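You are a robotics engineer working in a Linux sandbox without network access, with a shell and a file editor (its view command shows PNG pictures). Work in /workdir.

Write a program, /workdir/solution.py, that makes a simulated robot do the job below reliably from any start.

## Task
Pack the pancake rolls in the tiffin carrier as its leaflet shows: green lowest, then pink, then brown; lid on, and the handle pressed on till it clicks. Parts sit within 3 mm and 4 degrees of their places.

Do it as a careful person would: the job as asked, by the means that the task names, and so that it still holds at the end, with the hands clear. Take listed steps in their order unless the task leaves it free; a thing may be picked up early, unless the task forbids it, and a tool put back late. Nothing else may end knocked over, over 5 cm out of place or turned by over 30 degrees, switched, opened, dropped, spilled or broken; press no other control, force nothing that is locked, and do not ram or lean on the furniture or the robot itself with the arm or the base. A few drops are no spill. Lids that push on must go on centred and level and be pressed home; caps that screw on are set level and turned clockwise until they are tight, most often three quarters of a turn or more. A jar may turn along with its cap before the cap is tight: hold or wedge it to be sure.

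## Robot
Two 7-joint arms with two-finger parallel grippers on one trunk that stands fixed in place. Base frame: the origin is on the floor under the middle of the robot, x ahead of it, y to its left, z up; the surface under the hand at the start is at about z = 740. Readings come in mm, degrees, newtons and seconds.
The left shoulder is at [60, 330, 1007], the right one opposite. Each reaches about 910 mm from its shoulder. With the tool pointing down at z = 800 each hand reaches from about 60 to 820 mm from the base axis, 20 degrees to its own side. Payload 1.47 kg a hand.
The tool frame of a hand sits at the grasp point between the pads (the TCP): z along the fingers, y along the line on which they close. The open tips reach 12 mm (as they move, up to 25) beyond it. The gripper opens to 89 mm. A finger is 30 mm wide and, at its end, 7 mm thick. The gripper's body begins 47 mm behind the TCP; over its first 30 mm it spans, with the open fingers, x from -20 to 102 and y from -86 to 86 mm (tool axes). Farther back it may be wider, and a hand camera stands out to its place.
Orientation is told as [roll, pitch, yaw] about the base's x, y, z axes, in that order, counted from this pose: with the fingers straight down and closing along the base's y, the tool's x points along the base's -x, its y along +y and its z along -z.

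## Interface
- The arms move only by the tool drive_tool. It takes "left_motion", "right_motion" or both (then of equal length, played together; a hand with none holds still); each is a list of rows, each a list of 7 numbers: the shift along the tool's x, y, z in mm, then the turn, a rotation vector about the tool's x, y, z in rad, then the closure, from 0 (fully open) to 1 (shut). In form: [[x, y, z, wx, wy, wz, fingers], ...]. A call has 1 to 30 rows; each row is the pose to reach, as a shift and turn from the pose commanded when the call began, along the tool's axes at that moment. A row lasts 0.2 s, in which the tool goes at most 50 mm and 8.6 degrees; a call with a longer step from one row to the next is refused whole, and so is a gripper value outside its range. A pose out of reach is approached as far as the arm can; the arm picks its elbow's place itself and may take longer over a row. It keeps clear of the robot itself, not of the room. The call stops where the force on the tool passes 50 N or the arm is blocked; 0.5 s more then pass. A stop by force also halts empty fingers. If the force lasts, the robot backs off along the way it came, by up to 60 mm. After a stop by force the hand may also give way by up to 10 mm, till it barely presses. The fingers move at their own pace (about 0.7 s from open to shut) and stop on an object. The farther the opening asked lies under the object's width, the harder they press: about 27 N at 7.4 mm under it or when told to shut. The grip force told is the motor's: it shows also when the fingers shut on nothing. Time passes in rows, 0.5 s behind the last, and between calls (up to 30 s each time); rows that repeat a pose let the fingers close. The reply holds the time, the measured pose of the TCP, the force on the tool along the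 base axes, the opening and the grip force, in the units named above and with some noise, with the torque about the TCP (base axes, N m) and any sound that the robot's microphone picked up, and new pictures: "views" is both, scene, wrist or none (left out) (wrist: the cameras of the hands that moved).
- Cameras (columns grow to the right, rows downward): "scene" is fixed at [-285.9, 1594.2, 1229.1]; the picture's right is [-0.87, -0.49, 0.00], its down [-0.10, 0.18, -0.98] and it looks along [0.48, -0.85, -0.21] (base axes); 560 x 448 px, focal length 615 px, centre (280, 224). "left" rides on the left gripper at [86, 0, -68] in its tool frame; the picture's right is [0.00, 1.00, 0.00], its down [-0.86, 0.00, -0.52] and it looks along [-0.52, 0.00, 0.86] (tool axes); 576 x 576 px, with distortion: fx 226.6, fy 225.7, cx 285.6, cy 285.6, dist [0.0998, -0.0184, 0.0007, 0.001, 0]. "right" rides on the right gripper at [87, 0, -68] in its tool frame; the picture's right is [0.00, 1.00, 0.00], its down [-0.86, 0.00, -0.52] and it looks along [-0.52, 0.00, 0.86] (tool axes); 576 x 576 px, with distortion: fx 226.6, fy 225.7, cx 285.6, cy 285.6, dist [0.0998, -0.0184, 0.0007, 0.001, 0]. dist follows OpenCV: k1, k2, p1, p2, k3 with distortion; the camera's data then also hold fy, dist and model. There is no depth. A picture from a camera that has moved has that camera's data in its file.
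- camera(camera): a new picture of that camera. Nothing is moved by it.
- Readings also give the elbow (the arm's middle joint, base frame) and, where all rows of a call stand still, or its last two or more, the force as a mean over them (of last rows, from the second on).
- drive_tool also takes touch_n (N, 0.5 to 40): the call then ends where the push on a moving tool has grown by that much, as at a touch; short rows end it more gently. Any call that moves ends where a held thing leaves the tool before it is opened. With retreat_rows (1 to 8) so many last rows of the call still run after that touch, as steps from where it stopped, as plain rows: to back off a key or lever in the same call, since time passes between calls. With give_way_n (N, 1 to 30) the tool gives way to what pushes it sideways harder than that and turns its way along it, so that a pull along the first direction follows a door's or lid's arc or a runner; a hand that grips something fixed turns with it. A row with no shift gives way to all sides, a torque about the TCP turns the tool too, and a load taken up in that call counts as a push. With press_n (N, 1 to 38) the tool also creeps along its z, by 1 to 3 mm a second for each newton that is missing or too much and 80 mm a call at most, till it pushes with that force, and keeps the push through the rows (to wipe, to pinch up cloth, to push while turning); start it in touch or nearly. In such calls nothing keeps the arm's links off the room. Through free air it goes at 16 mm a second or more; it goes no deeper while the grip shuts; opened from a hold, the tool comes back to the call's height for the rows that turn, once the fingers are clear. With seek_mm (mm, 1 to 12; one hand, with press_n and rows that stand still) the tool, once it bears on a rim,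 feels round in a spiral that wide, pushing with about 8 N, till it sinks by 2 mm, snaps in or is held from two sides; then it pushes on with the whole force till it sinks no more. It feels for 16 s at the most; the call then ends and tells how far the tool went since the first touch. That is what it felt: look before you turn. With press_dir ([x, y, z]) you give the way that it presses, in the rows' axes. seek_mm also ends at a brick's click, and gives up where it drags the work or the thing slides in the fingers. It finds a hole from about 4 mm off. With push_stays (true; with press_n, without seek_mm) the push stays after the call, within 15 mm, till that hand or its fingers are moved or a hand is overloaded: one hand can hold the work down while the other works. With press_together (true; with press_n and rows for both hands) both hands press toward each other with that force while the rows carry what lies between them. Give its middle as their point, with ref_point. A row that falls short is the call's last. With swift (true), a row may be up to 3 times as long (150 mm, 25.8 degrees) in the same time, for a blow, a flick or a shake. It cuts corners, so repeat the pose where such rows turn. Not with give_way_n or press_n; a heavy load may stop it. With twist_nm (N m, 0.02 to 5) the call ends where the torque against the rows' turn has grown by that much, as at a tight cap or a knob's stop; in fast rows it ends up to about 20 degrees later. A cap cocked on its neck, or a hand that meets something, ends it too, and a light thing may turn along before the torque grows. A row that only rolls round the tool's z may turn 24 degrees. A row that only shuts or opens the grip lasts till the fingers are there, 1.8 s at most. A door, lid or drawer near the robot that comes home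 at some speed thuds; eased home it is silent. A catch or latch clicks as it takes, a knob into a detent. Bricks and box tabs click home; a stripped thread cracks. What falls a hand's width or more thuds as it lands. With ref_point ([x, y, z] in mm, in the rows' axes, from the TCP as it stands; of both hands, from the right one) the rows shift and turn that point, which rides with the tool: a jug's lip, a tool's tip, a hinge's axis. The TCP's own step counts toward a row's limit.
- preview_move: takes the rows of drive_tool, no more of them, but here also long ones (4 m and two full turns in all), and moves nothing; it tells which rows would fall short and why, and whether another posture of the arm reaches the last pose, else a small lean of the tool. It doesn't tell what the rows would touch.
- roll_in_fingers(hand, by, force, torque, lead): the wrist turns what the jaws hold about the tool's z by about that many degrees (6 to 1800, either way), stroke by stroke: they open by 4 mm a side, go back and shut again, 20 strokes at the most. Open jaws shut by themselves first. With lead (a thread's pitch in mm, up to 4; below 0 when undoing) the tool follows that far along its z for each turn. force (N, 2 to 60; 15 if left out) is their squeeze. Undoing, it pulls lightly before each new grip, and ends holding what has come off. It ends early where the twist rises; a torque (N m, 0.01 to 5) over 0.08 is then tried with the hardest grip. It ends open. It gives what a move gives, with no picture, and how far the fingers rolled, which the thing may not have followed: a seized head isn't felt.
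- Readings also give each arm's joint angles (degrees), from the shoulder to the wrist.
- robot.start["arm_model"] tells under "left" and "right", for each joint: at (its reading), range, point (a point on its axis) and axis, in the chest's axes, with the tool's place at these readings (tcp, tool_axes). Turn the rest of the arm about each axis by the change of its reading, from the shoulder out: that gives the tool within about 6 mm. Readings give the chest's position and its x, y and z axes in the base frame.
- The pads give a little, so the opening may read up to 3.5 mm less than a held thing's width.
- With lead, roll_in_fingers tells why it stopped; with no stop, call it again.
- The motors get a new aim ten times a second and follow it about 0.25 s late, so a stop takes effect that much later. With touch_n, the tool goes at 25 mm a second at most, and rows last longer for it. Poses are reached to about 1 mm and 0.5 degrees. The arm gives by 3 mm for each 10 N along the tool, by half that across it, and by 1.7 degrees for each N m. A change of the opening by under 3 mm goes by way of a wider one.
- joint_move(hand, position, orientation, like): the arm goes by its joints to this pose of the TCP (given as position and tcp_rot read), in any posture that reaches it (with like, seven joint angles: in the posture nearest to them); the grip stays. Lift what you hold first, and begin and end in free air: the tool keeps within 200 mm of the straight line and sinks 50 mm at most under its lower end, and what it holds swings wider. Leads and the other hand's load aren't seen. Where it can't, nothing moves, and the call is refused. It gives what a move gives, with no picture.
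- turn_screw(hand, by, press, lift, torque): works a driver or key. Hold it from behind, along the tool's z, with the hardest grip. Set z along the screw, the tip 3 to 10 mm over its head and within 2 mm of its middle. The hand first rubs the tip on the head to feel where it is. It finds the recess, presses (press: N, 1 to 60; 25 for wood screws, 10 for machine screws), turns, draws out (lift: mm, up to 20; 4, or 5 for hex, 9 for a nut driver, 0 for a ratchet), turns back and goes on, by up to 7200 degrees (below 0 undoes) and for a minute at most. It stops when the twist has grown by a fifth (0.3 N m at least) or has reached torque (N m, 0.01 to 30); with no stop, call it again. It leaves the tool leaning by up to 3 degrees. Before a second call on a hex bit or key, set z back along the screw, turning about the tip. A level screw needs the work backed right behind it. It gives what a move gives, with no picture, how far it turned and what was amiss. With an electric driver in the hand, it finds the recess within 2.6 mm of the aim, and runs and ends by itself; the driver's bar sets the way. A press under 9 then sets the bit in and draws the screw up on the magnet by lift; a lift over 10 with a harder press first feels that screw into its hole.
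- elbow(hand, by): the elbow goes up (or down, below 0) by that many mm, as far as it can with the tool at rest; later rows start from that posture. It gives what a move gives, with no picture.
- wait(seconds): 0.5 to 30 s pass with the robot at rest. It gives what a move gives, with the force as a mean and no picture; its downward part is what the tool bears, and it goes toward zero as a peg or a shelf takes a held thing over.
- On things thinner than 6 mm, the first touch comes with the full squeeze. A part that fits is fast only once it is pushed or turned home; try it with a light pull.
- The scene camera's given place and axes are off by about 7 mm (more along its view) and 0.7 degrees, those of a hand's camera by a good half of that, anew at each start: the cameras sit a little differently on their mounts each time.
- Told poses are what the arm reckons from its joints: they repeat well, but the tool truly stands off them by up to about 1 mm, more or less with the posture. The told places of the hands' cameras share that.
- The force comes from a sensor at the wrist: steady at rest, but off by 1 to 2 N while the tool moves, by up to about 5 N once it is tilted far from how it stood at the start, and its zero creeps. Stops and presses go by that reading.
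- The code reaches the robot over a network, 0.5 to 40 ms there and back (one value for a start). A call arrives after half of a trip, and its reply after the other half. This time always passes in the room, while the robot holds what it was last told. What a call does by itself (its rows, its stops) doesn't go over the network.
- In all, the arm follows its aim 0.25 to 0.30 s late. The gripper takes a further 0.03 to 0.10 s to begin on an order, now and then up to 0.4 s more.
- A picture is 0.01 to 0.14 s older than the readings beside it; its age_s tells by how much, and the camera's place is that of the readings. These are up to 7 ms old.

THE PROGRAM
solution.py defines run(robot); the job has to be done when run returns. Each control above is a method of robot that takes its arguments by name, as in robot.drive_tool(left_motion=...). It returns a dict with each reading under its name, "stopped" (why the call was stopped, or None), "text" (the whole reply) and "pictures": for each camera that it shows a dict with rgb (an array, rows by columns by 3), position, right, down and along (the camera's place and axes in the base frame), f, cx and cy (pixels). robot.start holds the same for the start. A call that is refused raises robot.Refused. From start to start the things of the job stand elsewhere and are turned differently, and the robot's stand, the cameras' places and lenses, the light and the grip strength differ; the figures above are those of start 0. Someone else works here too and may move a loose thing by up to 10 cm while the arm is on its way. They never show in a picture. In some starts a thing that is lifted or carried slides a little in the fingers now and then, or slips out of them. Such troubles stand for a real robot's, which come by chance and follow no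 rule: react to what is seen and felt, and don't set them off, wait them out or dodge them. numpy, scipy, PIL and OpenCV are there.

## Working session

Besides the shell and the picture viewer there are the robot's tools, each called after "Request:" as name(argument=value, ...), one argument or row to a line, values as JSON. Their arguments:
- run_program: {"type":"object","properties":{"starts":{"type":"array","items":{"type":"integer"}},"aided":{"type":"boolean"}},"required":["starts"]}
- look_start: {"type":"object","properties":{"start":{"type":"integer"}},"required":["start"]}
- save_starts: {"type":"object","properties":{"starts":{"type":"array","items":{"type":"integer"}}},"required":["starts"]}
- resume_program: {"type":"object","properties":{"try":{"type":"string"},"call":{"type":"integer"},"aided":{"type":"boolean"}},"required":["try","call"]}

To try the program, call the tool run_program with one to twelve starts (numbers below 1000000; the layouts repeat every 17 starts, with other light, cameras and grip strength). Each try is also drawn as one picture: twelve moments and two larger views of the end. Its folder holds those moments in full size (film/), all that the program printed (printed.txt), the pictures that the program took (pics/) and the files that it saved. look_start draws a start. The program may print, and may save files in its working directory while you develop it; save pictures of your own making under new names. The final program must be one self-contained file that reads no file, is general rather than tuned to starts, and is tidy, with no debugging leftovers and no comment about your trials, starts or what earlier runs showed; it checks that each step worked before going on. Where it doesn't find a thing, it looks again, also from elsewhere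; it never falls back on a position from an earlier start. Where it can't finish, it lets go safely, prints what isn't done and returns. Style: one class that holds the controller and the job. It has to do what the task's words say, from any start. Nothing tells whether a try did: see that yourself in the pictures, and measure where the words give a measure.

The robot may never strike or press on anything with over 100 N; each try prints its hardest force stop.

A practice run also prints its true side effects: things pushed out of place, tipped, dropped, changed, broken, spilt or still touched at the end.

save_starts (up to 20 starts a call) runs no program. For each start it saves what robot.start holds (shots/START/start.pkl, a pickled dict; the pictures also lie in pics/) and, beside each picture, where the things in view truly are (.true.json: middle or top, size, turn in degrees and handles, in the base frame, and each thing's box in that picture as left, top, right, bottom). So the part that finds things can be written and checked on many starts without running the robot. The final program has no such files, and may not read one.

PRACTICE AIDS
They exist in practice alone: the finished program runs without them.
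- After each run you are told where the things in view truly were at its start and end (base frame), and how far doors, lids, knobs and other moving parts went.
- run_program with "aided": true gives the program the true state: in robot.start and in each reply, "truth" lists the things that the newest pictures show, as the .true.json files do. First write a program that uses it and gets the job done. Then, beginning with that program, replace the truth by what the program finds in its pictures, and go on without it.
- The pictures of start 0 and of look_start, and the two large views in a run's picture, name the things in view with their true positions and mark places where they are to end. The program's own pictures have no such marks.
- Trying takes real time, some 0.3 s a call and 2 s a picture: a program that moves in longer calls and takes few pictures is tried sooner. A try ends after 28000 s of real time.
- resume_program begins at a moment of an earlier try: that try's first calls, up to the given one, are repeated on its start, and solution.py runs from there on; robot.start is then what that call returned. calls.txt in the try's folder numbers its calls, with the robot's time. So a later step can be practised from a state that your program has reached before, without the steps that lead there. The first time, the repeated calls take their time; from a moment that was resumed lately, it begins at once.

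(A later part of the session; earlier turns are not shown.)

```bash
cd /workdir; cat gt3.py; python gt3.py '052_*' all | head -150
```

```text
"""closing sequences on rolls"""
import re,sys,glob,numpy as np
for run in sorted(glob.glob('runs/'+sys.argv[1])):
    L=open(run+'/log.txt').read().split('\n'); out=[]
    for i,l in enumerate(L):
        m=re.match(r'> pick_up (green|pink|brown) (\w)\w+\s+\[([^]]*)\]',l)
        if not m: continue
        c=np.array(m[3].split(),float); seq=[]; seen=False
        for k in L[i+1:]:
            if 'LOOK' in k:
                if seen: break
                seen=True
            g=re.search(r'#(\d+) t\d+ drive \w (\d+) .* w ([\d.]+) ([\d.]+)',k)
            if g and seen and float(g[3])<28 and g[2]!='1': seq.append('%s/%s%s'%(g[3],g[4],'!' if 'left the tool' in k else ''))
        if len(sys.argv)>2 or len(seq)>2 or '!' in ''.join(seq): out.append('%s%s(%d,%d|%d,%d) %s'%(m[1][:2],m[2],*c[:2],*c[4:].round(),' '.join(seq)))
    if out: print(run[5:],'; '.join(out))
052_start101 grl(664,-153|7,31) 26.9/0.0 24.5/1.0! 24.5/0.9 24.5/0.8! 24.5/1.0 24.5/0.9; grl(498,92|-15,25) 26.9/0.8 24.5/2.6 24.5/1.8; grl(561,4|-7,10) ; grl(582,94|-7,19) 26.9/0.0 25.2/1.6! 24.7/0.3 23.3/2.8 23.3/2.7; pil(560,-159|7,37) 26.9/0.1 25.2/1.1! 25.2/1.1 25.2/0.8; pir(576,-287|18,25) 26.4/0.2 25.2/1.7 25.2/1.5; pir(694,-243|7,25) 26.9/0.2 24.7/1.1 24.7/1.6; brl(466,-154|7,31) 26.9/0.1 24.5/1.3! 24.5/0.8 24.5/0.8; brr(576,-437|18,31) 26.4/1.0 24.7/2.3 24.7/2.4; brr(708,-314|7,31) 26.9/0.8 25.2/1.2! 24.7/0.9 24.7/0.9
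052_start85 grl(738,48|-15,25) 27.2/0.6 24.5/1.1! 24.5/0.9 24.5/0.7; grr(332,-114|15,25) 27.2/0.9 24.5/2.2 24.5/2.1; grl(475,94|-10,19) 25.9/0.1 24.5/0.1 23.6/1.4 23.6/1.5; grl(576,-119|0,10) 26.5/0.7 24.5/2.1 24.5/2.2; pir(518,-212|-15,19) 26.5/0.7 24.5/2.8 24.5/2.8; pir(646,-223|15,25) 26.5/0.2 24.8/1.3! 24.8/1.0 24.8/1.0; pir(424,-349|0,0) 26.8/0.1 25.2/0.7! 24.8/0.2 23.6/0.1! 23.9/0.1 23.2/1.0! 23.2/0.1 23.2/0.6; brr(583,-309|-15,19) 27.2/0.1 23.9/2.4 24.5/2.2; brl(623,88|15,19) 27.2/0.4 24.5/2.3 24.5/2.4; brr(687,-423|0,0) 26.8/0.2 24.8/1.1 24.8/1.6
052_start86 grl(768,114|15,12) 27.2/0.1 24.8/2.3 24.8/1.8; grl(376,191|-15,25) 27.2/0.8 24.8/1.3 24.8/1.7; grr(558,-256|15,25) 26.7/0.1 24.8/1.8 24.8/1.6; grl(490,121|0,10) 26.7/0.7 24.4/1.4 24.4/2.3; pir(631,-57|-15,25) 26.7/1.1 24.8/2.1 24.8/2.0; pir(760,-293|15,25) 26.7/0.9 24.8/1.6 24.8/1.8; pir(646,-157|0,19) 26.7/1.3 24.4/1.1 24.4/2.2; pir(686,-169|5,12) 26.7/0.3 24.4/1.8 24.4/1.6; pil(370,150|0,0) 26.7/0.2 24.8/1.7 24.8/1.7; brr(406,-319|15,25) 26.7/0.5 24.8/2.5 24.8/1.8; brl(477,39|15,19) 27.2/0.2 24.8/1.5 24.8/1.5; brr(439,-317|15,-10) 27.2/0.4 24.8/1.5 24.8/1.7; brl(413,-91|0,10) 26.7/0.0 24.8/1.8 24.8/1.2
052_start87 grr(731,44|-15,25) 27.2/0.6 24.8/2.2 24.8/1.9; grr(452,-390|18,19) 26.8/1.1 24.8/2.5 24.8/2.1; grr(625,-230|0,10) ; grr(634,-150|0,10) 26.8/1.3 24.5/1.7 24.5/1.4; pir(549,-179|-15,25) 26.8/0.5 24.5/2.1 24.5/2.3; pir(606,-453|15,25) 26.5/0.5 24.8/2.0 24.8/2.3; pil(394,-8|0,10) 26.8/0.1 24.8/1.7 24.8/1.8; brr(376,-235|-15,0) 26.8/0.0 24.8/1.8 24.8/2.0; brl(437,78|15,10) 27.2/0.3 24.8/1.8 24.8/2.1; brr(555,-275|0,10) 26.8/0.9 24.8/1.8 24.8/1.6
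052_start88 grr(395,-176|-15,25) 27.3/0.4 24.8/1.4 24.8/1.5; grr(367,-356|15,25) 26.9/1.0 24.8/1.6 24.8/1.7; grl(448,99|0,10) 26.9/0.1 24.5/0.5! 24.5/1.2 24.5/1.2; pir(523,-134|-15,25) 26.2/0.7 24.5/1.8 24.5/1.6; pir(704,-442|15,25) 26.2/1.0 24.5/2.2 24.5/2.1; pir(396,6|0,10) 26.2/0.6 24.5/2.3 24.5/2.2; brr(627,-108|-15,19) 26.2/0.4 24.5/2.2 24.5/2.4; brr(569,-309|15,19) ; brr(507,-309|15,19) 26.2/0.8 24.5/2.2 24.5/2.5; brr(514,-218|0,10) 26.2/1.4 24.5/2.2 24.5/2.3
052_start89 brl(763,116|-15,12) 26.5/0.1 24.3/1.6 24.3/2.2; grl(598,-85|15,19) 27.3/0.0 24.3/1.9 24.3/2.4; grr(584,-218|-15,25) 27.3/0.6 24.3/1.9 24.0/1.8; grl(493,94|0,10) 26.7/0.9 24.0/2.3 24.0/2.7; pir(563,-289|-15,25) 26.5/0.1 24.3/2.1 24.3/1.9; pir(674,-227|15,25) 26.5/0.9 24.3/2.1 24.3/1.6; pir(512,-405|0,19) 26.5/0.7 24.3/1.7 24.3/1.8; brl(489,-102|18,0) 25.1/1.5 25.1/1.1 25.1/1.1; brr(468,-252|-18,10) 26.5/0.2 24.8/2.0 24.8/2.4; brl(386,-10|0,10) 26.5/1.1 24.3/2.2 24.3/2.4
052_start90 grr(477,-191|15,25) 27.2/0.8 24.8/1.1 24.8/1.7; grr(628,-362|-15,31) 26.7/0.4 24.8/1.8 24.8/1.9; grl(563,-56|0,10) 26.7/0.7 24.8/1.8 24.8/1.7; pir(670,-204|-15,25) 26.7/0.7 24.8/1.9 24.8/1.7; pil(438,-2|15,25) 27.2/0.1 24.8/1.3 24.8/1.7; pir(567,-245|0,19) 26.5/0.6 24.4/1.6 24.4/2.0; brr(671,-250|15,19) 26.5/0.2 24.8/2.3! 24.8/1.4 24.8/1.9; brr(780,34|-18,25) 26.7/0.4 24.8/2.5 24.8/2.1; brl(587,-123|0,10) 26.7/0.2 24.8/1.7 24.8/1.6
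052_start91 grr(517,-202|-15,25) 26.8/0.0 24.4/0.0 23.6/0.1 22.3/0.0; grr(555,-150|-15,25) 26.8/0.2 24.8/2.0 24.4/1.6!; grr(606,-254|15,25) 26.4/0.5 24.8/1.7 24.8/2.0; grr(649,-182|0,10) 26.8/1.6 24.4/2.0 24.4/2.0; pil(692,78|15,25) 27.1/0.2 24.4/2.3 24.4/1.8; pir(660,-470|15,25) 26.8/0.7 24.8/1.2 24.8/1.7; pir(624,-101|0,10) 26.8/0.8 24.4/1.4 24.4/1.7; brr(514,-283|-15,19) 26.8/0.4 24.8/1.4 24.8/1.4; brr(421,-135|15,19) 26.8/0.9 24.8/1.4 24.8/1.9; brl(621,97|0,10) 26.8/0.0 24.0/1.9 24.0/2.2
052_start92 grr(628,-133|-15,25) 26.6/0.2 24.8/1.9 24.8/2.5; grr(586,-389|15,25) 26.3/0.5 24.5/1.8 24.5/1.7; grl(507,105|0,10) 26.6/0.2 24.5/1.8 24.5/2.3; pir(794,-222|-18,25) 25.2/1.9 25.2/1.2 25.2/1.4; pir(368,-104|15,25) 26.3/0.3 24.8/1.2! 24.8/0.6 24.8/1.3; pir(672,-196|0,19) 26.6/0.7 24.8/2.4 24.1/0.0!; pir(674,-224|0,19) 26.6/0.0 24.5/0.1! 24.8/1.2 24.8/0.8; brr(729,-280|15,25) 26.6/0.7 24.8/2.0 24.8/1.8; brl(603,-39|-18,10) 27.4/0.2 24.8/1.9 24.8/2.0; brl(421,-3|0,10) 26.6/0.8 24.8/1.3 24.8/1.5
052_start93 grr(520,-242|-18,19) 26.4/0.4! 26.4/0.7 24.8/2.0 24.8/1.6; grr(374,-234|15,25) 26.4/0.5 24.3/2.4 24.8/2.4; grr(723,27|0,25) 26.4/0.1 24.3/1.6 24.3/2.1; pir(458,6|-15,25) 26.4/0.6 24.3/1.9 24.3/2.3; pir(630,-342|15,25) 27.2/1.0 24.3/2.6 24.3/2.1; pir(539,-110|0,10) 26.4/1.8 24.3/1.5 24.3/1.9; brr(635,-98|-15,10) 26.4/0.5 24.3/1.8 24.3/1.5; brr(654,-238|15,19) 26.4/0.7 24.3/2.3 24.3/2.1; brr(540,-410|0,10) 27.2/0.3 24.0/2.2 24.0/1.8
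052_start94 grr(387,-157|-15,25) 26.8/0.1 24.8/1.7 24.8/1.5; grr(512,-295|15,25) 26.8/0.6 24.4/2.0 24.4/1.8; grr(642,-205|0,19) 26.8/1.5 24.4/2.2 24.4/2.1; pir(515,-168|-15,25) 26.4/0.6 24.4/2.7 24.4/2.2; pir(358,-252|15,25) 26.4/0.5 24.4/2.0 24.4/1.6; pir(582,-464|0,19) 26.4/1.1 24.4/1.8 24.4/2.2; brr(697,-317|-15,25) 26.4/0.4 24.4/2.6 24.4/1.9; brr(422,-61|15,19) 26.4/0.8 24.4/1.6 24.4/2.5; brr(577,-316|0,19) 26.4/0.4 24.4/2.4 24.4/2.5
052_start95 grr(672,-196|-15,25) 26.5/0.6 23.7/3.0 23.7/3.1; grr(563,-284|15,31) 26.5/0.6 24.4/1.4 24.4/1.9; grl(565,-105|0,10) 26.8/0.2 24.7/1.0 24.7/2.5; pir(678,-293|-15,25) 26.5/0.7 24.4/1.7 24.4/1.8; pir(464,-209|15,31) 26.5/1.2 24.4/2.2 24.4/1.8; pil(494,72|0,10) 26.8/0.5 24.7/1.7 24.7/1.9; brr(582,-350|15,25) 26.5/0.6 26.8/2.1! 24.7/1.0 24.7/1.2; brr(565,-225|-15,25) 26.8/0.9 24.7/2.2 24.7/2.3; brr(762,-156|0,25) 26.8/0.6 24.4/2.1 24.4/1.4
```

```bash
cd /workdir; grep -h -H "^RES W" runs/*/log.txt | cut -c1-330 | head -50; echo; grep -h -H "^RES O" runs/*/log.txt | cut -c1-200 | head -40
```

```text
runs/051_start50/log.txt:RES W1 [15. 25.] c27.5/0.0 24.3/0.0>24.8/0.0! 24.8/1.5 F0.4 d0.7; L24.8/1.3 T[-0.7 -1.  23.9] t2 24.3/0.1>24.8/0.2! 25.1/1.4 F2.9 d1.1; L25.1/2.2 25.1/1.6 T[ 3.6 -0.3 25.3] t37
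runs/051_start50/log.txt:RES W2 [-18.  25.] 24.0/0.1>24.3/0.5! 25.7/2.8 F7.7 d4.8; L25.1/1.7 T[-5.5  0.9 29.2] t17 24.0/0.1>24.0/0.3! 25.1/2.9 F8.2 d4.8; L24.0/0.1 24.0/0.0 T[-19.6  14.6  68.6] t0
runs/051_start50/log.txt:RES W1 [15. 25.] c27.3/0.3 24.3/0.1>24.3/0.2! 25.1/1.7 F0.6 d0.6; L25.1/2.2 T[-1.   0.1 22.4] t36 24.0/0.0>24.3/0.1! 24.3/1.1 F1.2 d1.0; L24.0/0.1 24.0/0.1 T[-23.9  -8.4  67.3] t80
runs/051_start55/log.txt:RES W1 [15. 19.] c27.2/0.0 24.0/0.0>24.3/0.0! 25.0/1.3 F2.7 d1.1; L25.0/1.5 T[-4.2 -0.5 21.9] t2 25.0/0.1>25.3/0.1! 25.3/0.9 F0.4 d1.0; L25.0/0.0 25.0/0.1 T[-68.2 -23.6  48.6] t0
runs/051_start55/log.txt:RES W2 [15. 25.] 24.0/0.1>24.0/0.5! 25.3/2.3 F3.7 d1.8; L25.3/1.9 T[-4.1  1.2 25.4] t36 24.0/0.0>24.3/1.0! 24.3/0.5 F1.1 d1.2; L24.0/0.1 24.0/0.2 T[-23.4  -7.6  69. ] t80
runs/051_start55/log.txt:RES W1 [-15.  -0.] c27.2/0.5 24.3/0.0>24.3/0.5! 25.3/1.4 F3.2 d1.3; L25.0/1.8 T[-0.1  1.4 24.9] t2 25.0/0.1>25.0/0.5! 25.0/1.1 F2.0 d1.4; L25.0/1.5 25.0/1.3 T[-0.1  0.4 21.5] t2
runs/051_start60/log.txt:RES W1 [-15.  25.] c27.3/0.9 23.9/0.2>24.4/1.0! 24.7/1.2 F1.3 d1.5; L24.7/1.5 T[-2.6  0.2 24.3] t3 24.7/0.0>24.7/0.8! 24.7/1.2 F1.4 d1.0; L24.7/1.1 24.7/0.8 T[ 0.9  0.2 24.8] t4
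runs/051_start60/log.txt:RES W2 [15. 25.] 24.4/0.0>24.7/0.7! 24.7/1.2 F0.4 d0.9; L24.7/1.2 T[-3.3 -1.  24.8] t3 24.7/0.0>25.2/1.0! 24.7/1.5 F0.6 d0.5; L24.7/1.4 24.7/1.3 T[ 2.6 -0.7 26.2] t4
runs/051_start60/log.txt:RES W1 [-15.  25.] c26.8/0.0 24.7/0.1>24.7/0.1 24.7/0.1 F0.4 d0.5; L24.7/0.0 T[-24.7  91.6  43.3] t0 24.7/0.2>24.7/0.1 24.7/0.0 F0.4 d0.1; L24.7/0.1 24.7/0.1 T[-23.3  91.5  42.4] t0
runs/051_start67/log.txt:RES W1 [-15.  25.] c27.3/1.2 23.9/0.0>24.4/0.1! 25.2/2.5 F7.9 d6.3; L23.9/0.1 T[-19.1   6.5  63. ] t0 24.4/0.1>24.4/0.3! 25.2/3.5 F7.4 d6.0; L24.4/0.0 23.9/0.0 T[-16.5  13.2  68.7] t0
runs/051_start67/log.txt:RES W2 [-15.  25.] 24.4/0.0>24.7/0.4! 25.2/2.4 F2.9 d1.7; L25.2/2.2 T[-1.7 -0.4 22.9] t38 23.9/0.0>24.4/1.1! 24.4/0.8 F0.8 d1.7; L23.9/0.0 23.9/0.0 T[-19.6   8.4  68.2] t80
runs/051_start67/log.txt:RES W1 [-15.  25.] c27.6/0.0 24.4/0.1>24.4/0.1! 25.2/1.1 F2.7 d0.9; L24.7/0.0 T[-20.8  28.8  61.7] t99 24.4/0.1>24.7/0.0! 26.5/0.1 F2.8 d2.8; L24.4/0.0 24.4/0.1 T[-26.8  27.1  59.9] t41
runs/051_start68/log.txt:RES W1 [15. 25.] c27.3/0.0 23.9/0.1>23.9/0.5! 24.8/1.8 F2.1 d0.9; L24.8/2.5 T[-0.2  0.4 22. ] t36 24.8/0.1>24.8/0.3 24.8/0.2 F0.7 d0.5; L24.8/0.1 24.8/0.1 T[-17.4 -10.4  68.7] t80
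runs/051_start68/log.txt:RES W2 [-18.  25.] 24.4/0.0>24.4/0.1! 25.2/2.1 F7.0 d4.6; L25.6/1.7 T[-4.9 -0.1 28.9] t16 24.4/0.0>24.4/0.5! 25.2/2.3 F6.6 d5.1; L24.4/0.0 24.4/0.1 T[-17.   16.3  69.8] t0
runs/051_start68/log.txt:RES W1 [ 0. 25.] c27.3/0.0 23.9/0.1>24.4/0.2! 24.8/2.0 F3.1 d2.1; L24.8/1.6 T[ 2.1 -0.6 25.2] t0 24.8/0.1>25.2/0.9! 24.8/1.4 F1.0 d0.9; L24.8/1.8 24.8/1.7 T[ 7.7 -0.2 26.9] t1
runs/051_start69/log.txt:RES W1 [ -0. -10.] c27.6/0.0 24.8/0.1>25.2/0.5! 25.9/0.5 F0.4 d1.0; L24.1/0.2 T[ 5.9  0.1 72.3] t0 24.5/0.1>24.5/0.2 24.5/1.0 F0.6 d0.4; L24.5/0.1 24.5/0.1 T[ 5.7 -1.  71.9] t0
runs/051_start69/log.txt:RES W2 [18. 25.] 24.5/0.1>24.5/0.3! 25.5/3.4 F3.8 d3.7; L25.2/1.6 T[-1.9 -0.6 22.3] t36 24.1/0.1>24.1/0.5! 24.5/0.1 F0.4 d1.0; L24.1/0.0 24.1/0.0 T[-28.7  -9.3  66.1] t80
runs/051_start69/log.txt:RES W1 [-15.  19.] c27.6/0.1 24.5/0.0>24.8/0.4! 24.8/0.5 F0.5 d0.9; L24.8/1.5 T[-1.   1.1 22.8] t3 24.5/0.0>24.8/0.2! 24.8/1.4 F0.6 d1.5; L24.8/2.4 24.8/1.7 T[ 2.8  0.4 23.8] t3
runs/051_start70/log.txt:RES W1 [15. 25.] c27.1/1.2 23.9/0.1>24.4/0.5! 24.8/2.5 F2.3 d1.3; L24.8/1.6 T[-1.5 -0.9 23.5] t36 24.8/0.1>25.3/0.3 24.8/0.1 F0.4 d0.9; L24.8/0.1 24.8/0.0 T[-17.  -11.8  68.9] t80
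runs/051_start70/log.txt:RES W2 [-15.  25.] 24.8/0.0>24.8/0.7! 24.4/4.4 F1.1 d0.8; L24.4/3.4 T[ 0.3  0.7 22.1] t37 23.9/0.1>24.4/1.2! 24.4/0.7 F0.4 d1.3; L23.9/0.0 23.9/0.1 T[-20.5   7.9  67.3] t80
runs/051_start70/log.txt:RES W1 [15. 25.] c27.1/0.1 24.4/0.1>24.8/1.1! 24.8/0.9 F2.3 d0.6; L25.3/1.6 T[-3.2 -0.7 23.5] t1 24.8/0.1>23.9/0.3! 24.8/1.8 F2.5 d0.9; L24.8/1.5 24.8/1.3 T[ 0.3 -0.6 25.4] t3
runs/051_start73/log.txt:RES W1 [-15.  25.] c27.2/0.8 23.9/0.1>24.3/0.8! 24.9/2.0 F2.7 d2.3; L24.9/2.4 T[-1.6  0.6 21.5] t38 24.9/0.1>24.9/0.2! 24.9/0.6 F0.7 d1.5; L24.9/0.0 24.9/0.0 T[-15.3  11.8  69.8] t80
runs/051_start73/log.txt:RES W2 [ 0. 19.] 24.9/0.2>25.3/1.8! 24.9/1.1 F2.3 d0.8; L24.9/1.3 T[-3.8  0.4 21.7] t1 24.9/0.1>23.9/0.0! 24.9/1.7 F2.5 d0.8; L24.9/1.4 24.9/0.8 T[-2.8 -0.3 21.8] t1
runs/051_start73/log.txt:RES W1 [-18.  25.] c27.6/0.4 24.9/0.1>24.9/0.6! 25.3/1.8 F0.3 d0.8; L25.3/1.9 T[-3.3 -0.1 22.7] t35 23.9/0.1>24.3/1.1 24.3/0.5 F1.0 d0.8; L23.9/0.1 23.9/0.1 T[-20.6  12.6  67.7] t80
runs/051_start75/log.txt:RES W1 [15. 25.] c26.8/1.1 23.9/0.0>23.9/0.0! 24.8/2.4 F3.1 d0.9; L24.8/2.4 T[ 0.8  0.  23.9] t37 24.8/0.1>24.8/0.2! 24.8/0.4 F0.7 d0.5; L24.8/0.0 24.8/0.1 T[-15.   -6.8  71.6] t100
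runs/051_start75/log.txt:RES W2 [-18.  25.] 24.5/0.0>24.5/0.1! 25.2/2.6 F3.1 d3.8; L25.2/2.1 T[-3.8  1.  23. ] t35 23.9/0.1>23.9/0.3! 24.5/0.9 F1.9 d1.0; L23.9/0.0 23.9/0.1 T[-28.   10.5  66.2] t80
runs/051_start75/log.txt:RES W1 [-15.  19.] c27.2/0.0 23.9/0.1>24.5/1.0! 24.8/2.0 F2.5 d1.0; L24.8/1.4 T[ 0.5  0.4 24.3] t2 24.8/0.0>25.2/1.0! 24.8/1.5 F1.0 d1.3; L24.8/1.7 24.8/1.3 T[ 5.4  1.1 23. ] t3
runs/051_start78/log.txt:RES W1 [-0.  0.] c26.8/0.2 24.1/0.2>24.1/0.1! 24.4/1.8 F2.5 d2.1; L24.4/1.0 T[-0.3  0.8 23.7] t0 24.4/0.1>24.8/0.5! 25.2/2.0 F2.0 d1.5; L25.2/0.5 25.2/1.3 T[-0.3  0.2 22.7] t0
runs/051_start78/log.txt:RES W2 [-18.  25.] 24.8/0.0>24.8/1.1! 26.4/3.5 F1.1 d0.7; L24.4/2.6 T[-5.2  0.9 24.2] t2 24.1/0.0>24.1/0.2! 24.8/2.0 F2.3 d1.5; L24.8/2.1 24.8/1.7 T[-2.7  0.7 25.9] t2
runs/051_start78/log.txt:RES W1 [15. 25.] c27.2/1.1 24.1/0.0>24.4/0.4! 24.4/1.7 F0.8 d0.3; L24.8/1.4 T[-2.5 -0.1 23.1] t4 24.4/0.0>24.4/0.0! 24.8/1.1 F0.4 d0.6; L24.8/1.6 24.8/1.3 T[ 1.6 -0.2 26.5] t4
runs/051_start79/log.txt:RES W1 [-15.  25.] c27.2/0.7 24.0/0.0>24.3/0.3! 25.0/1.4 F2.1 d1.3; L25.0/1.4 T[-2.4  0.4 24.1] t3 25.0/0.1>24.3/9.7! 25.0/1.4 F1.0 d7.2; L25.0/0.8 25.0/2.1 T[ 1.   0.4 26.2] t4
runs/051_start79/log.txt:RES W2 [18. 25.] 24.0/0.1>24.3/0.4! 25.0/2.2 F2.7 d0.8; L25.3/1.3 T[-3.6 -0.7 25.1] t2 24.0/0.1>24.0/0.5! 25.0/1.4 F2.6 d1.5; L25.0/1.9 25.0/2.0 T[ 0.3 -1.3 27.3] t2
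runs/051_start79/log.txt:RES W1 [-15.  25.] c27.5/0.0 24.3/0.0>25.0/1.4! 38.7/0.1 F1.8 d1.7; L25.0/1.4 T[-1.3 -0.3 24.1] t4 25.0/0.2>25.0/0.6! 25.9/0.2 F0.5 d0.7; L25.0/0.0 25.0/0.0 T[-18.2  11.6  70. ] t1
runs/051_start84/log.txt:RES W1 [15. 25.] c26.8/0.4 24.0/0.1>24.0/0.3! 24.8/2.2 F2.1 d0.6; L24.8/2.0 T[ 0.7  0.2 23.4] t37 24.8/0.0>25.2/0.5 24.8/0.6 F0.4 d0.4; L24.8/0.1 24.8/0.1 T[-15.1 -11.5  70. ] t80
runs/051_start84/log.txt:RES W2 [-15.  25.] 24.5/0.1>24.8/0.7! 26.0/3.1 F8.8 d6.7; L25.5/2.1 T[-4.7  0.9 29.5] t22 24.5/0.1>24.5/0.7! 25.2/1.9 F3.4 d1.0; L25.2/2.1 25.2/1.9 T[ 3.4  0.5 25.7] t39
runs/051_start84/log.txt:RES W1 [-18.  25.] c27.5/1.3 24.5/0.0>24.8/0.9! 25.5/2.7 F6.8 d4.5; L25.5/2.2 T[-5.3  0.3 29.6] t16 24.5/0.1>24.5/0.3! 25.2/2.4 F6.4 d4.1; L24.5/0.0 24.5/0.1 T[-22.1  15.   68.7] t0

runs/049_start60/log.txt:RES O (26.5, 24.4, 8, 0) 24.7/1.4(2.3) 24.4/1.8(2.4) 24.4/1.4(2.4) 24.4/2.0(2.4) 24.4/1.3(2.2) 24.4/2.0(2.3) 24.4/1.6(2.3) 24.4/1.7(2.4)
runs/049_start67/log.txt:RES O (26.5, 24.4, 8, 0) 24.7/1.4(2.4) 24.4/1.8(2.3) 24.4/1.6(2.3) 24.4/2.2(2.4) 24.4/1.7(2.5) 24.4/1.4(2.3) 24.4/1.8(2.4) 24.4/1.9(2.1)
runs/049_start68/log.txt:RES O (26.5, 24.4, 8, 0) 24.8/0.0!(1.6) 24.8/0.0(2.1) 24.8/0.1(2.2) 24.4/0.0(2.2) 24.8/0.1(2.2) 24.8/0.0(2.2) 24.4/0.8(2.5) 24.8/0.0(2.2)
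runs/049_start73/log.txt:RES O (26.5, 24.4, 8, 0) 23.9/2.2(2.4) 24.3/2.3(2.4) 24.3/2.1(2.4) 24.3/1.4(2.3) 24.3/2.0(2.4) 24.3/1.9(2.4) 24.3/1.6(2.4) 24.3/1.7(2.1)
runs/051_start50/log.txt:RES O1 [15. 25.] 24.8/1.8 24.8/2.1 24.8/1.5 24.3/2.3 24.3/1.6 24.3/2.2
runs/051_start50/log.txt:RES O2 [-15.  25.] 24.8/1.8 24.8/2.2 24.8/1.6 24.3/1.3 24.3/1.3 24.3/2.2
runs/051_start55/log.txt:RES O1 [ 0. 10.] 24.3/1.6 24.3/1.8 24.3/2.4 24.0/2.0 25.0/1.9 24.0/2.2
runs/051_start55/log.txt:RES O2 [-18.  25.] !25.0/2.6 25.6/3.1! 25.0/2.3 25.6/2.4! 25.0/1.8 25.3/1.6!
runs/051_start60/log.txt:RES O1 [-0. 25.] 24.7/1.0 24.7/1.3 24.7/1.6 24.7/2.1 24.7/2.2 24.7/1.7
runs/051_start60/log.txt:RES O2 [15. 25.] 24.4/2.1 24.4/1.8 24.4/2.0 24.4/2.0 24.4/2.2 25.2/1.3
runs/051_start67/log.txt:RES O1 [18. 25.] 24.4/2.3 25.2/2.1 24.4/2.0 24.7/2.3 24.7/2.5 24.7/2.2
runs/051_start67/log.txt:RES O2 [ 0. 25.] 24.4/1.9 24.4/2.0 24.4/1.5 24.4/2.0 24.4/1.4 24.4/1.8
runs/051_start68/log.txt:RES O1 [  0. -10.] 24.8/1.9 24.8/1.9 24.8/2.0 24.8/1.6 24.8/1.8 24.8/2.0
runs/051_start68/log.txt:RES O2 [-15.  24.] 24.4/1.6 24.4/2.0 24.4/2.3 24.4/2.5 24.4/1.7 24.4/2.8
runs/051_start69/log.txt:RES O1 [15. 25.] 24.8/1.8 24.5/2.1 24.5/2.4 24.5/2.1 24.5/1.7 24.5/2.5
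runs/051_start69/log.txt:RES O2 [-15.  25.] 24.8/0.3! 24.5/0.2 23.1/1.7 24.5/0.4 24.5/0.2 24.8/0.5
runs/051_start70/log.txt:RES O1 [-0. 25.] 24.8/1.8 23.9/2.6 23.9/2.2 23.9/2.4 23.9/2.1 23.9/2.6
runs/051_start70/log.txt:RES O2 [ 18. -10.] 24.4/0.1 23.9/0.1 24.4/0.0 24.4/0.0 24.4/0.0 24.4/0.1
runs/051_start73/log.txt:RES O1 [15. 25.] 24.9/0.9! 24.3/1.1 24.9/0.0! 24.3/0.3 24.9/0.3 24.9/0.4
runs/051_start73/log.txt:RES O2 [-15.  25.] 24.9/1.9 24.3/2.5 24.3/1.9 24.3/2.2 24.3/1.8 24.9/1.9
runs/051_start75/log.txt:RES O1 [-15.  25.] 24.8/1.9 24.8/2.2 24.8/2.0 24.5/2.1 24.5/2.1 24.5/2.2
runs/051_start75/log.txt:RES O2 [15. 25.] 24.8/1.6 24.8/2.0 24.5/2.4 24.5/2.5 24.5/1.8 24.5/1.7
runs/051_start78/log.txt:RES O1 [15. 25.] 24.1/2.1 24.1/1.9 24.4/1.5 24.4/2.4 24.1/2.3 24.1/2.7
runs/051_start78/log.txt:RES O2 [-15.  25.] 24.1/2.4 24.1/2.9 24.1/2.7 24.1/2.5 24.1/2.3 24.1/2.4
runs/051_start79/log.txt:RES O1 [-15.  25.] 25.0/1.9 25.0/1.9 25.0/2.1 25.0/2.1 24.3/2.0 24.3/1.9
runs/051_start79/log.txt:RES O2 [15. 25.] 25.0/1.3 24.3/2.3 25.0/2.1 25.0/2.3 25.0/2.4 25.0/1.9
runs/051_start84/log.txt:RES O1 [-18.  19.] 25.2/1.7 24.8/1.9 24.8/2.0 24.8/1.4 24.8/2.1 24.8/2.1
runs/051_start84/log.txt:RES O2 [15. 25.] 24.8/1.4 24.8/1.6 24.8/1.6 24.5/1.9 24.5/2.3 24.5/2.3
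```

```bash
cd /workdir; cat x6.py; for d in $(grep -l "^RES" runs/*/log.txt | sed 's/_start.*//' | sort -u); do echo $d $(cat ${d}_*/log.txt | grep -c "^RES"); done
```

```text
def _rows(p,openings,mv=0):
    p.state=p.robot.drive_tool(**{p.hand+'_motion':[[mv*(i+1),0,0,0,0,0,1-o/89] for i,o in enumerate(openings)]}); p.opening[p.hand]=openings[-1]
    return p.state['stopped']
def _pack(p):
    p.survey()
    S={'F':(36,26.0,8,0),'G':(29.2,25.6,8,0),'H':(28.4,25.0,8,0),'I':(28,24.4,8,.3),'J':(28,24.4,1,0),'K':(28,24.4,1,1.),'M':(28,23.4,8,0),'N':(36,25.6,8,0),'O':(26.5,24.4,8,0)}
    rolls=sorted([t for t in p.things if t.kind in LAYERS and t.pose is not None],key=lambda t:-t.pose[1,3])
    k=int(abs(p.robot.start['left_position'][0]*10))
    for i,roll in enumerate(rolls):
        name=list(S)[(i+k)%9]; pre,tg,n,mv=S[name]
        def close_on(th):
            out=[]; rd=lambda: '%.1f/%.1f'%(p.reading('grip_width'),p.reading('grip_force'))
            for j in range(8):
                _rows(p,[pre]*3); t=p.state['time']
                st=_rows(p,[tg]*n,mv*(-1)**j); s=rd()+('!' if st else '')+'(%.1f)'%(p.state['time']-t)
                if n==1: p.state=p.robot.wait(seconds=1.5); s+=rd()+('!' if p.state['stopped'] else '')
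                out.append(s)
            _rows(p,[36]*2)
            _log('RES',name,S[name],' '.join(out)); p.move(backed_off(p.tool,60)); raise RuntimeError('done')
        p.close_on=close_on
        c,h,g=p.takes(roll)[0]
        try:
            if c<9: p.pick_up(roll,h,g,None)
        except RuntimeError: pass
    p.park()
Dev.pack=_pack
runs/048 10
runs/049 35
runs/051 60
```

```bash
cd /workdir; cat seq.py; head -5 runs/053_start114/calls.txt | cut -c1-300; sed -n 100,112p runs/053_start114/calls.txt | cut -c1-200; for s in 114 115 119 121; do echo $s; cat runs/053_start$s/printed.txt; done
```

```text
import sys,glob,json,os
d='runs/'+sys.argv[1]; C=[l.split() for l in open(d+'/calls.txt')]
C=[c for c in C if c and c[0].isdigit()]
F=[f for f in sorted(glob.glob(d+'/pics/*.json'),key=lambda f:int(f.split('/')[-1].split('_')[0])) if '/000_' not in f]
cams=[c for c in C if c[3]=='camera']; print(len(cams),len(F)); M={c[0]:f for c,f in zip(cams,F)}
lo,hi=int(sys.argv[2]),int(sys.argv[3]); acc=[]
for a,b in zip(C,C[1:]):
    if not lo<=int(b[0])<=hi: continue
    if b[3]=='camera':
        j=json.load(open(M[b[0]])); print('   ',' '.join(acc)); acc=[]; print('#'+b[0],b[1],os.path.basename(M[b[0]]),[round(x) for x in j['position']])
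    else: acc.append(('e' if b[3]=='elbow' else '')+'%.1f'%(float(b[1])-float(a[1])))
1 3.7 s joint_move
2 4.7 s elbow
3 6.9 s drive_tool
4 10.7 s joint_move
5 11.7 s elbow
100 177.4 s elbow
101 179.2 s drive_tool
102 180.2 s elbow
103 182.2 s drive_tool
104 184.5 s drive_tool
105 185.6 s elbow
106 186.8 s drive_tool
107 187.9 s elbow
108 189.5 s drive_tool
109 194.8 s drive_tool
110 194.8 s camera
111 198.4 s drive_tool
112 200.4 s drive_tool
114
Once more: the brown has left the hand.
The carrier is packed.
115
Once more: the brown has left the hand.
The carrier is packed.
119
Once more: the brown has left the hand.
The carrier is packed.
121
Once more: the roll met something on its way into the tin.
Once more: the green has left the hand.
Once more: the hand was stopped on its way.
Once more: the green has left the hand.
Once more: the green has been moved.
Once more: the tin did not go down the posts.
Once more: the pink has left the hand.
Once more: the fingers missed the pink.
The carrier is packed.
```

```bash
cd /workdir; grep -H "^RES" runs/048*/log.txt runs/049*/log.txt | sed 's/runs.//; s/.log.txt:RES//' | cut -c1-260
```

```text
048_start67 C 24.4/1.9 24.4/2.3 24.7/0.8! 24.4/0.1! 24.4/0.9 24.4/0.4 25.2/0.0 24.7/0.5 25.2/0.5 25.2/0.1 24.7/1.0 24.4/1.0 25.2/0.5 24.7/0.9
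048_start67 D 24.7/1.6 24.4/0.4! 24.7/1.2 25.2/0.8 24.7/0.5 24.7/0.7 25.2/0.7 24.7/0.9 24.4/1.1 24.7/0.9 25.2/0.8 24.7/0.4 24.4/0.9 24.4/0.9
048_start67 E 24.7/1.8 23.9/2.4 24.7/1.6 25.2/1.8! 24.7/1.8 24.7/1.3! 25.2/1.1 24.4/0.8 24.7/0.8 25.2/1.0 24.4/1.3 24.7/1.0 25.2/0.9 24.4/1.4
048_start67 A 24.7/1.7 24.7/1.9 23.9/0.5! 23.9/0.0 23.9/0.1 23.9/0.1 23.9/0.0 23.9/0.1 23.9/0.0 23.9/0.1 23.9/0.0 23.9/0.0 23.9/0.2 23.9/0.0
048_start67 B 24.7/1.8 24.4/1.6 24.7/1.5 23.9/1.8 24.7/2.0 24.7/1.8! 24.4/0.0! 24.7/0.8 24.7/0.1 23.9/0.6 24.4/1.4 24.7/0.7 24.7/0.0 24.4/0.9
048_start68 B 24.8/1.2 24.8/0.9 25.2/1.1 24.8/1.5 24.8/0.1! 24.8/0.4 24.4/0.8 24.4/0.7 24.8/0.7 24.8/0.5 24.8/0.2 24.4/0.4 24.4/1.0 24.8/0.6
048_start68 C 24.8/0.3! 24.8/0.2 24.8/0.7 24.4/0.6 24.4/0.8 25.2/0.1 24.8/0.3 24.8/0.9 25.2/0.2 25.2/0.5 24.8/0.7 25.2/0.0 24.8/0.3 24.8/0.2
048_start68 D 24.8/1.5 25.2/1.2 24.8/1.5 24.8/1.7 24.8/0.0! 24.8/0.2 24.8/0.9 24.4/1.5 24.8/0.4 24.8/0.5 24.8/0.5 24.8/0.1 24.8/0.1 24.8/1.4
048_start68 E 24.8/1.6! 24.8/1.3 24.8/2.2! 24.8/1.1! 25.2/1.4 24.4/1.1 24.8/0.7 25.2/0.2 24.8/1.3 25.2/1.5 24.4/1.5 24.8/0.8 25.2/0.4 24.4/0.8
048_start68 A 25.2/1.0 24.8/1.5 24.8/1.2! 24.4/1.7! 25.2/1.3 24.8/1.5 24.8/0.4! 24.4/0.1! 24.4/0.0 24.4/0.0 24.4/0.1 24.4/0.1 24.4/0.0 24.4/0.0
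049_start60 I (28, 24.4, 8, 0.3) 24.7/1.1(2.2) 25.2/1.5!(1.7) 24.7/1.5(2.2) 24.7/1.2!(1.5) 24.4/0.0!(1.7) 24.7/0.1(2.2) 24.7/0.1(2.2) 24.7/0.1(2.1)
049_start60 J (28, 24.4, 1, 0) 24.7/0.4!(1.6)25.2/0.8 24.4/0.9(1.3)24.4/1.3 24.7/0.6(0.7)24.7/0.8 24.4/1.2(1.3)24.4/0.9 24.7/0.2(1.3)24.7/1.3 25.2/0.8(1.3)25.2/0.9 24.4/0.9(0.7)24.4/1.4 24.7/1.3(0.8)24.4/1.3
049_start60 K (28, 24.4, 1, 1.0) 24.4/2.1(1.3)24.4/2.2 24.7/1.9(0.7)24.7/1.7 24.7/1.6(1.3)24.7/2.0 25.2/1.8(1.3)25.2/0.8 24.7/1.0(1.3)24.7/1.9 24.4/6.8(0.8)24.4/0.1 24.4/0.0(1.3)24.4/0.0 24.4/0.0(1.3)24.4/0.1
049_start60 M (28, 23.4, 8, 0) 24.4/1.9(2.3) 23.9/2.2(2.3) 23.7/0.7!(2.4) 24.4/1.1(2.4) 23.7/1.5(2.4) 23.9/1.0(2.3) 23.1/0.4(2.3) 23.7/1.1(2.4)
049_start60 N (36, 25.6, 8, 0) 26.0/1.4(2.4) 24.4/1.5(2.6) 25.5/1.1(2.3) 26.0/0.7(2.3) 25.5/0.9(2.4) 26.0/0.8(2.4) 23.9/2.0(2.4) 26.0/0.1!(2.0)
049_start60 O (26.5, 24.4, 8, 0) 24.7/1.4(2.3) 24.4/1.8(2.4) 24.4/1.4(2.4) 24.4/2.0(2.4) 24.4/1.3(2.2) 24.4/2.0(2.3) 24.4/1.6(2.3) 24.4/1.7(2.4)
049_start60 F (36, 26.0, 8, 0) 26.0/1.1(2.3) 26.5/1.1(2.4) 26.5/1.6(2.4) 26.0/0.8(2.4) 26.5/0.4(2.3) 26.8/1.0(2.3) 26.0/0.5(2.3) 26.5/0.9(2.4)
049_start60 G (29.2, 25.6, 8, 0) 25.5/0.9(2.2) 26.0/1.6(2.4) 24.4/1.5(2.1) 25.5/1.1(2.1) 26.0/0.7(2.2) 24.4/2.3(2.2) 25.5/1.0(2.2) 26.0/0.5(2.1)
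049_start60 H (28.4, 25.0, 8, 0) 25.5/0.8(2.1) 24.4/2.2(2.1) 25.2/0.1!(1.8) 25.2/0.1(2.2) 25.2/0.0(2.2) 25.2/0.1(2.1) 25.2/0.1(2.1) 25.2/0.1(2.2)
049_start67 J (28, 24.4, 1, 0) 24.7/1.9(0.7)24.7/1.6 24.4/0.9!(1.8)24.4/0.4 24.7/0.9(1.3)24.7/0.5 24.4/1.0(1.3)24.4/0.9 24.7/1.2(1.3)24.7/0.7 25.2/0.9(1.3)25.2/1.0 24.4/1.3(0.7)24.4/1.1 24.7/0.9(0.7)24.7/1.2
049_start67 K (28, 24.4, 1, 1.0) 24.4/0.2(1.3)24.4/0.0 24.4/0.1(1.3)24.4/0.0 24.4/0.0(1.3)24.4/0.0 24.4/0.1(1.3)24.4/0.0 24.4/0.0(1.3)24.4/0.0 24.4/0.1(0.7)24.4/0.0 24.4/0.1(1.2)24.4/0.0 24.4/0.1(1.2)24.4/0.0
049_start67 N (36, 25.6, 8, 0) 26.0/0.7(2.3) 25.5/0.0!(1.7) 25.5/0.0(2.3) 25.5/0.1(2.3) 25.5/0.0(2.4) 25.5/0.0(2.3) 25.5/0.1(2.3) 25.5/0.1(2.3)
049_start67 O (26.5, 24.4, 8, 0) 24.7/1.4(2.4) 24.4/1.8(2.3) 24.4/1.6(2.3) 24.4/2.2(2.4) 24.4/1.7(2.5) 24.4/1.4(2.3) 24.4/1.8(2.4) 24.4/1.9(2.1)
049_start67 F (36, 26.0, 8, 0) 26.8/1.0(2.3) 26.5/0.6(2.3) 26.5/0.4(2.4) 26.0/1.0(2.3) 26.5/0.9(2.4) 26.8/1.0(2.4) 26.0/1.6(2.3) 26.5/1.4(2.4)
049_start67 G (29.2, 25.6, 8, 0) 25.5/0.8(2.2) 26.0/0.0!(1.7) 26.0/0.1(2.1) 26.0/0.1(2.1) 26.0/0.1(2.2) 26.0/0.2(2.1) 26.0/0.1(2.1) 26.0/0.1(2.2)
049_start67 H (28.4, 25.0, 8, 0) 25.5/0.9(2.1) 25.5/0.0!(1.7) 25.5/0.0(2.2) 25.5/0.1(2.1) 25.5/0.0(2.1) 25.5/0.0(2.2) 25.5/0.1(2.1) 25.5/0.0(2.1)
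049_start67 I (28, 24.4, 8, 0.3) 25.2/1.2(2.1) 24.7/1.5(2.1) 24.4/0.0!(2.1) 24.7/0.9(2.2) 24.7/0.1(2.1) 24.7/0.1(2.1) 24.7/0.1(2.1) 24.7/0.0(2.1)
049_start68 K (28, 24.4, 1, 1.0) 24.8/1.1!(1.8)24.8/1.2 25.2/0.9(0.7)25.2/0.8 24.4/0.8(1.3)24.4/1.2 24.8/1.3(1.3)24.8/0.2 25.2/1.0(0.7)25.2/1.2 25.2/1.5(1.3)25.2/1.4 24.4/0.6(1.3)24.4/0.6 24.8/0.2(0.7)24.8/0.9
049_start68 M (28, 23.4, 8, 0) 23.9/1.9(2.2) 23.9/2.4(2.4) 23.9/1.9(2.4) 23.5/0.9!(2.2) 23.5/0.9(2.2) 23.5/0.9!(1.8) 23.5/0.6(2.4) 23.5/1.0(2.3)
049_start68 N (36, 25.6, 8, 0) 25.6/1.0(2.4) 26.0/1.2(2.4) 24.4/1.5(2.4) 25.6/0.8(2.4) 26.0/1.0(2.3) 24.4/1.8(2.4) 25.6/0.9(2.3) 26.0/1.1(2.4)
049_start68 O (26.5, 24.4, 8, 0) 24.8/0.0!(1.6) 24.8/0.0(2.1) 24.8/0.1(2.2) 24.4/0.0(2.2) 24.8/0.1(2.2) 24.8/0.0(2.2) 24.4/0.8(2.5) 24.8/0.0(2.2)
049_start68 F (36, 26.0, 8, 0) 26.0/0.6(2.3) 26.5/1.0(2.4) 26.9/1.3(2.3) 26.0/0.7(2.4) 26.5/1.0(2.4) 26.9/0.5(2.3) 26.0/0.7(2.4) 26.5/0.4(2.5)
049_start68 G (29.2, 25.6, 8, 0) 25.6/0.6(2.1) 26.0/0.8(2.2) 24.4/2.0(2.1) 25.6/1.0(2.2) 26.0/1.1(2.1) 24.4/1.9(2.2) 25.6/1.2(2.2) 26.0/1.2(2.1)
049_start68 H (28.4, 25.0, 8, 0) 25.6/1.3(2.2) 24.8/0.0!(1.7) 25.2/0.3(2.2) 25.2/0.0(2.1) 25.2/0.1(2.2) 25.2/0.0(2.1) 25.2/0.1(2.2) 25.2/0.2(2.2)
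049_start68 I (28, 24.4, 8, 0.3) 24.8/1.7(2.2) 25.2/1.7(2.2) 24.8/1.5(2.1) 24.8/0.5!(1.8) 24.4/0.8!(1.7) 24.4/0.6(2.2) 24.4/0.1(2.1) 24.8/1.0(2.4)
049_start68 J (28, 24.4, 1, 0) 25.2/1.0(1.3)25.2/1.4 24.8/1.6(1.3)24.8/1.5 24.8/0.8!(1.7)24.8/1.5 25.2/0.4!(1.7)24.8/1.0 24.4/0.6(0.8)24.4/1.5 24.8/1.0(1.0)24.8/1.0 24.8/0.1(1.3)24.8/0.2 24.8/0.1(1.3)24.8/0.0
049_start73 J (28, 24.4, 1, 0) 28.3/0.5(1.3)24.9/0.9 25.3/0.7(0.8)25.3/0.8 24.3/0.7(1.4)24.3/0.8 24.9/0.9(0.8)24.9/0.9 24.9/1.0(1.4)25.3/0.3 24.3/1.0(1.3)24.3/0.6 24.9/0.7(1.3)24.9/0.7 24.9/0.3(1.4)24.9/0.4
049_start73 K (28, 24.4, 1, 1.0) 24.9/1.9(0.8)24.9/1.3 25.3/1.5(0.7)24.9/1.0 24.3/7.3(0.8)24.9/1.1 24.9/0.0!(1.7)24.9/0.0 24.9/0.2(0.7)24.9/0.2 24.9/0.1(1.3)24.9/0.0 24.9/0.1(1.3)24.9/0.1 24.9/0.5(1.4)24.9/0.0
049_start73 M (28, 23.4, 8, 0) 23.9/2.2(2.4) 23.9/1.2!(1.7) 23.6/1.4(2.3) 23.9/1.4(2.4) 23.6/1.9(2.2) 23.9/0.9(2.4) 23.6/1.8(2.4) 23.9/1.6(2.4)
049_start73 N (36, 25.6, 8, 0) 24.3/1.9(2.6) 26.0/1.3(2.4) 26.0/1.3!(1.7) 26.0/0.2!(1.6) 26.0/0.1(2.4) 26.0/0.1(2.4) 26.0/0.0(2.3) 26.0/0.1(2.4)
049_start73 O (26.5, 24.4, 8, 0) 23.9/2.2(2.4) 24.3/2.3(2.4) 24.3/2.1(2.4) 24.3/1.4(2.3) 24.3/2.0(2.4) 24.3/1.9(2.4) 24.3/1.6(2.4) 24.3/1.7(2.1)
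049_start73 F (36, 26.0, 8, 0) 26.0/0.7(2.4) 26.4/1.1(2.4) 26.4/0.8(2.4) 26.0/1.3(2.3) 26.4/0.7(2.4) 26.8/1.2(2.4) 26.0/1.2(2.4) 26.4/0.4(2.4)
049_start73 G (29.2, 25.6, 8, 0) 25.6/1.2(2.2) 26.0/0.6(2.2) 24.3/2.0(2.2) 25.6/0.8(2.2) 26.0/0.9(2.2) 26.0/0.9!(1.5) 24.3/1.5(2.2) 25.6/1.2(2.2)
049_start73 H (28.4, 25.0, 8, 0) 25.3/1.1(2.2) 25.6/0.6(2.1) 24.3/1.8(2.2) 24.9/0.0!(1.6) 25.3/0.2(2.2) 25.3/0.1(2.1) 25.3/0.1(2.2) 25.3/0.1(2.2)
049_start73 I (28, 24.4, 8, 0.3) 24.9/1.7(2.2) 24.3/1.6(2.2) 24.9/1.2(2.2) 24.3/1.3(2.2) 24.9/1.0(2.4) 24.3/0.3!(1.6) 24.9/0.8(2.2) 25.3/0.5(2.2)
```

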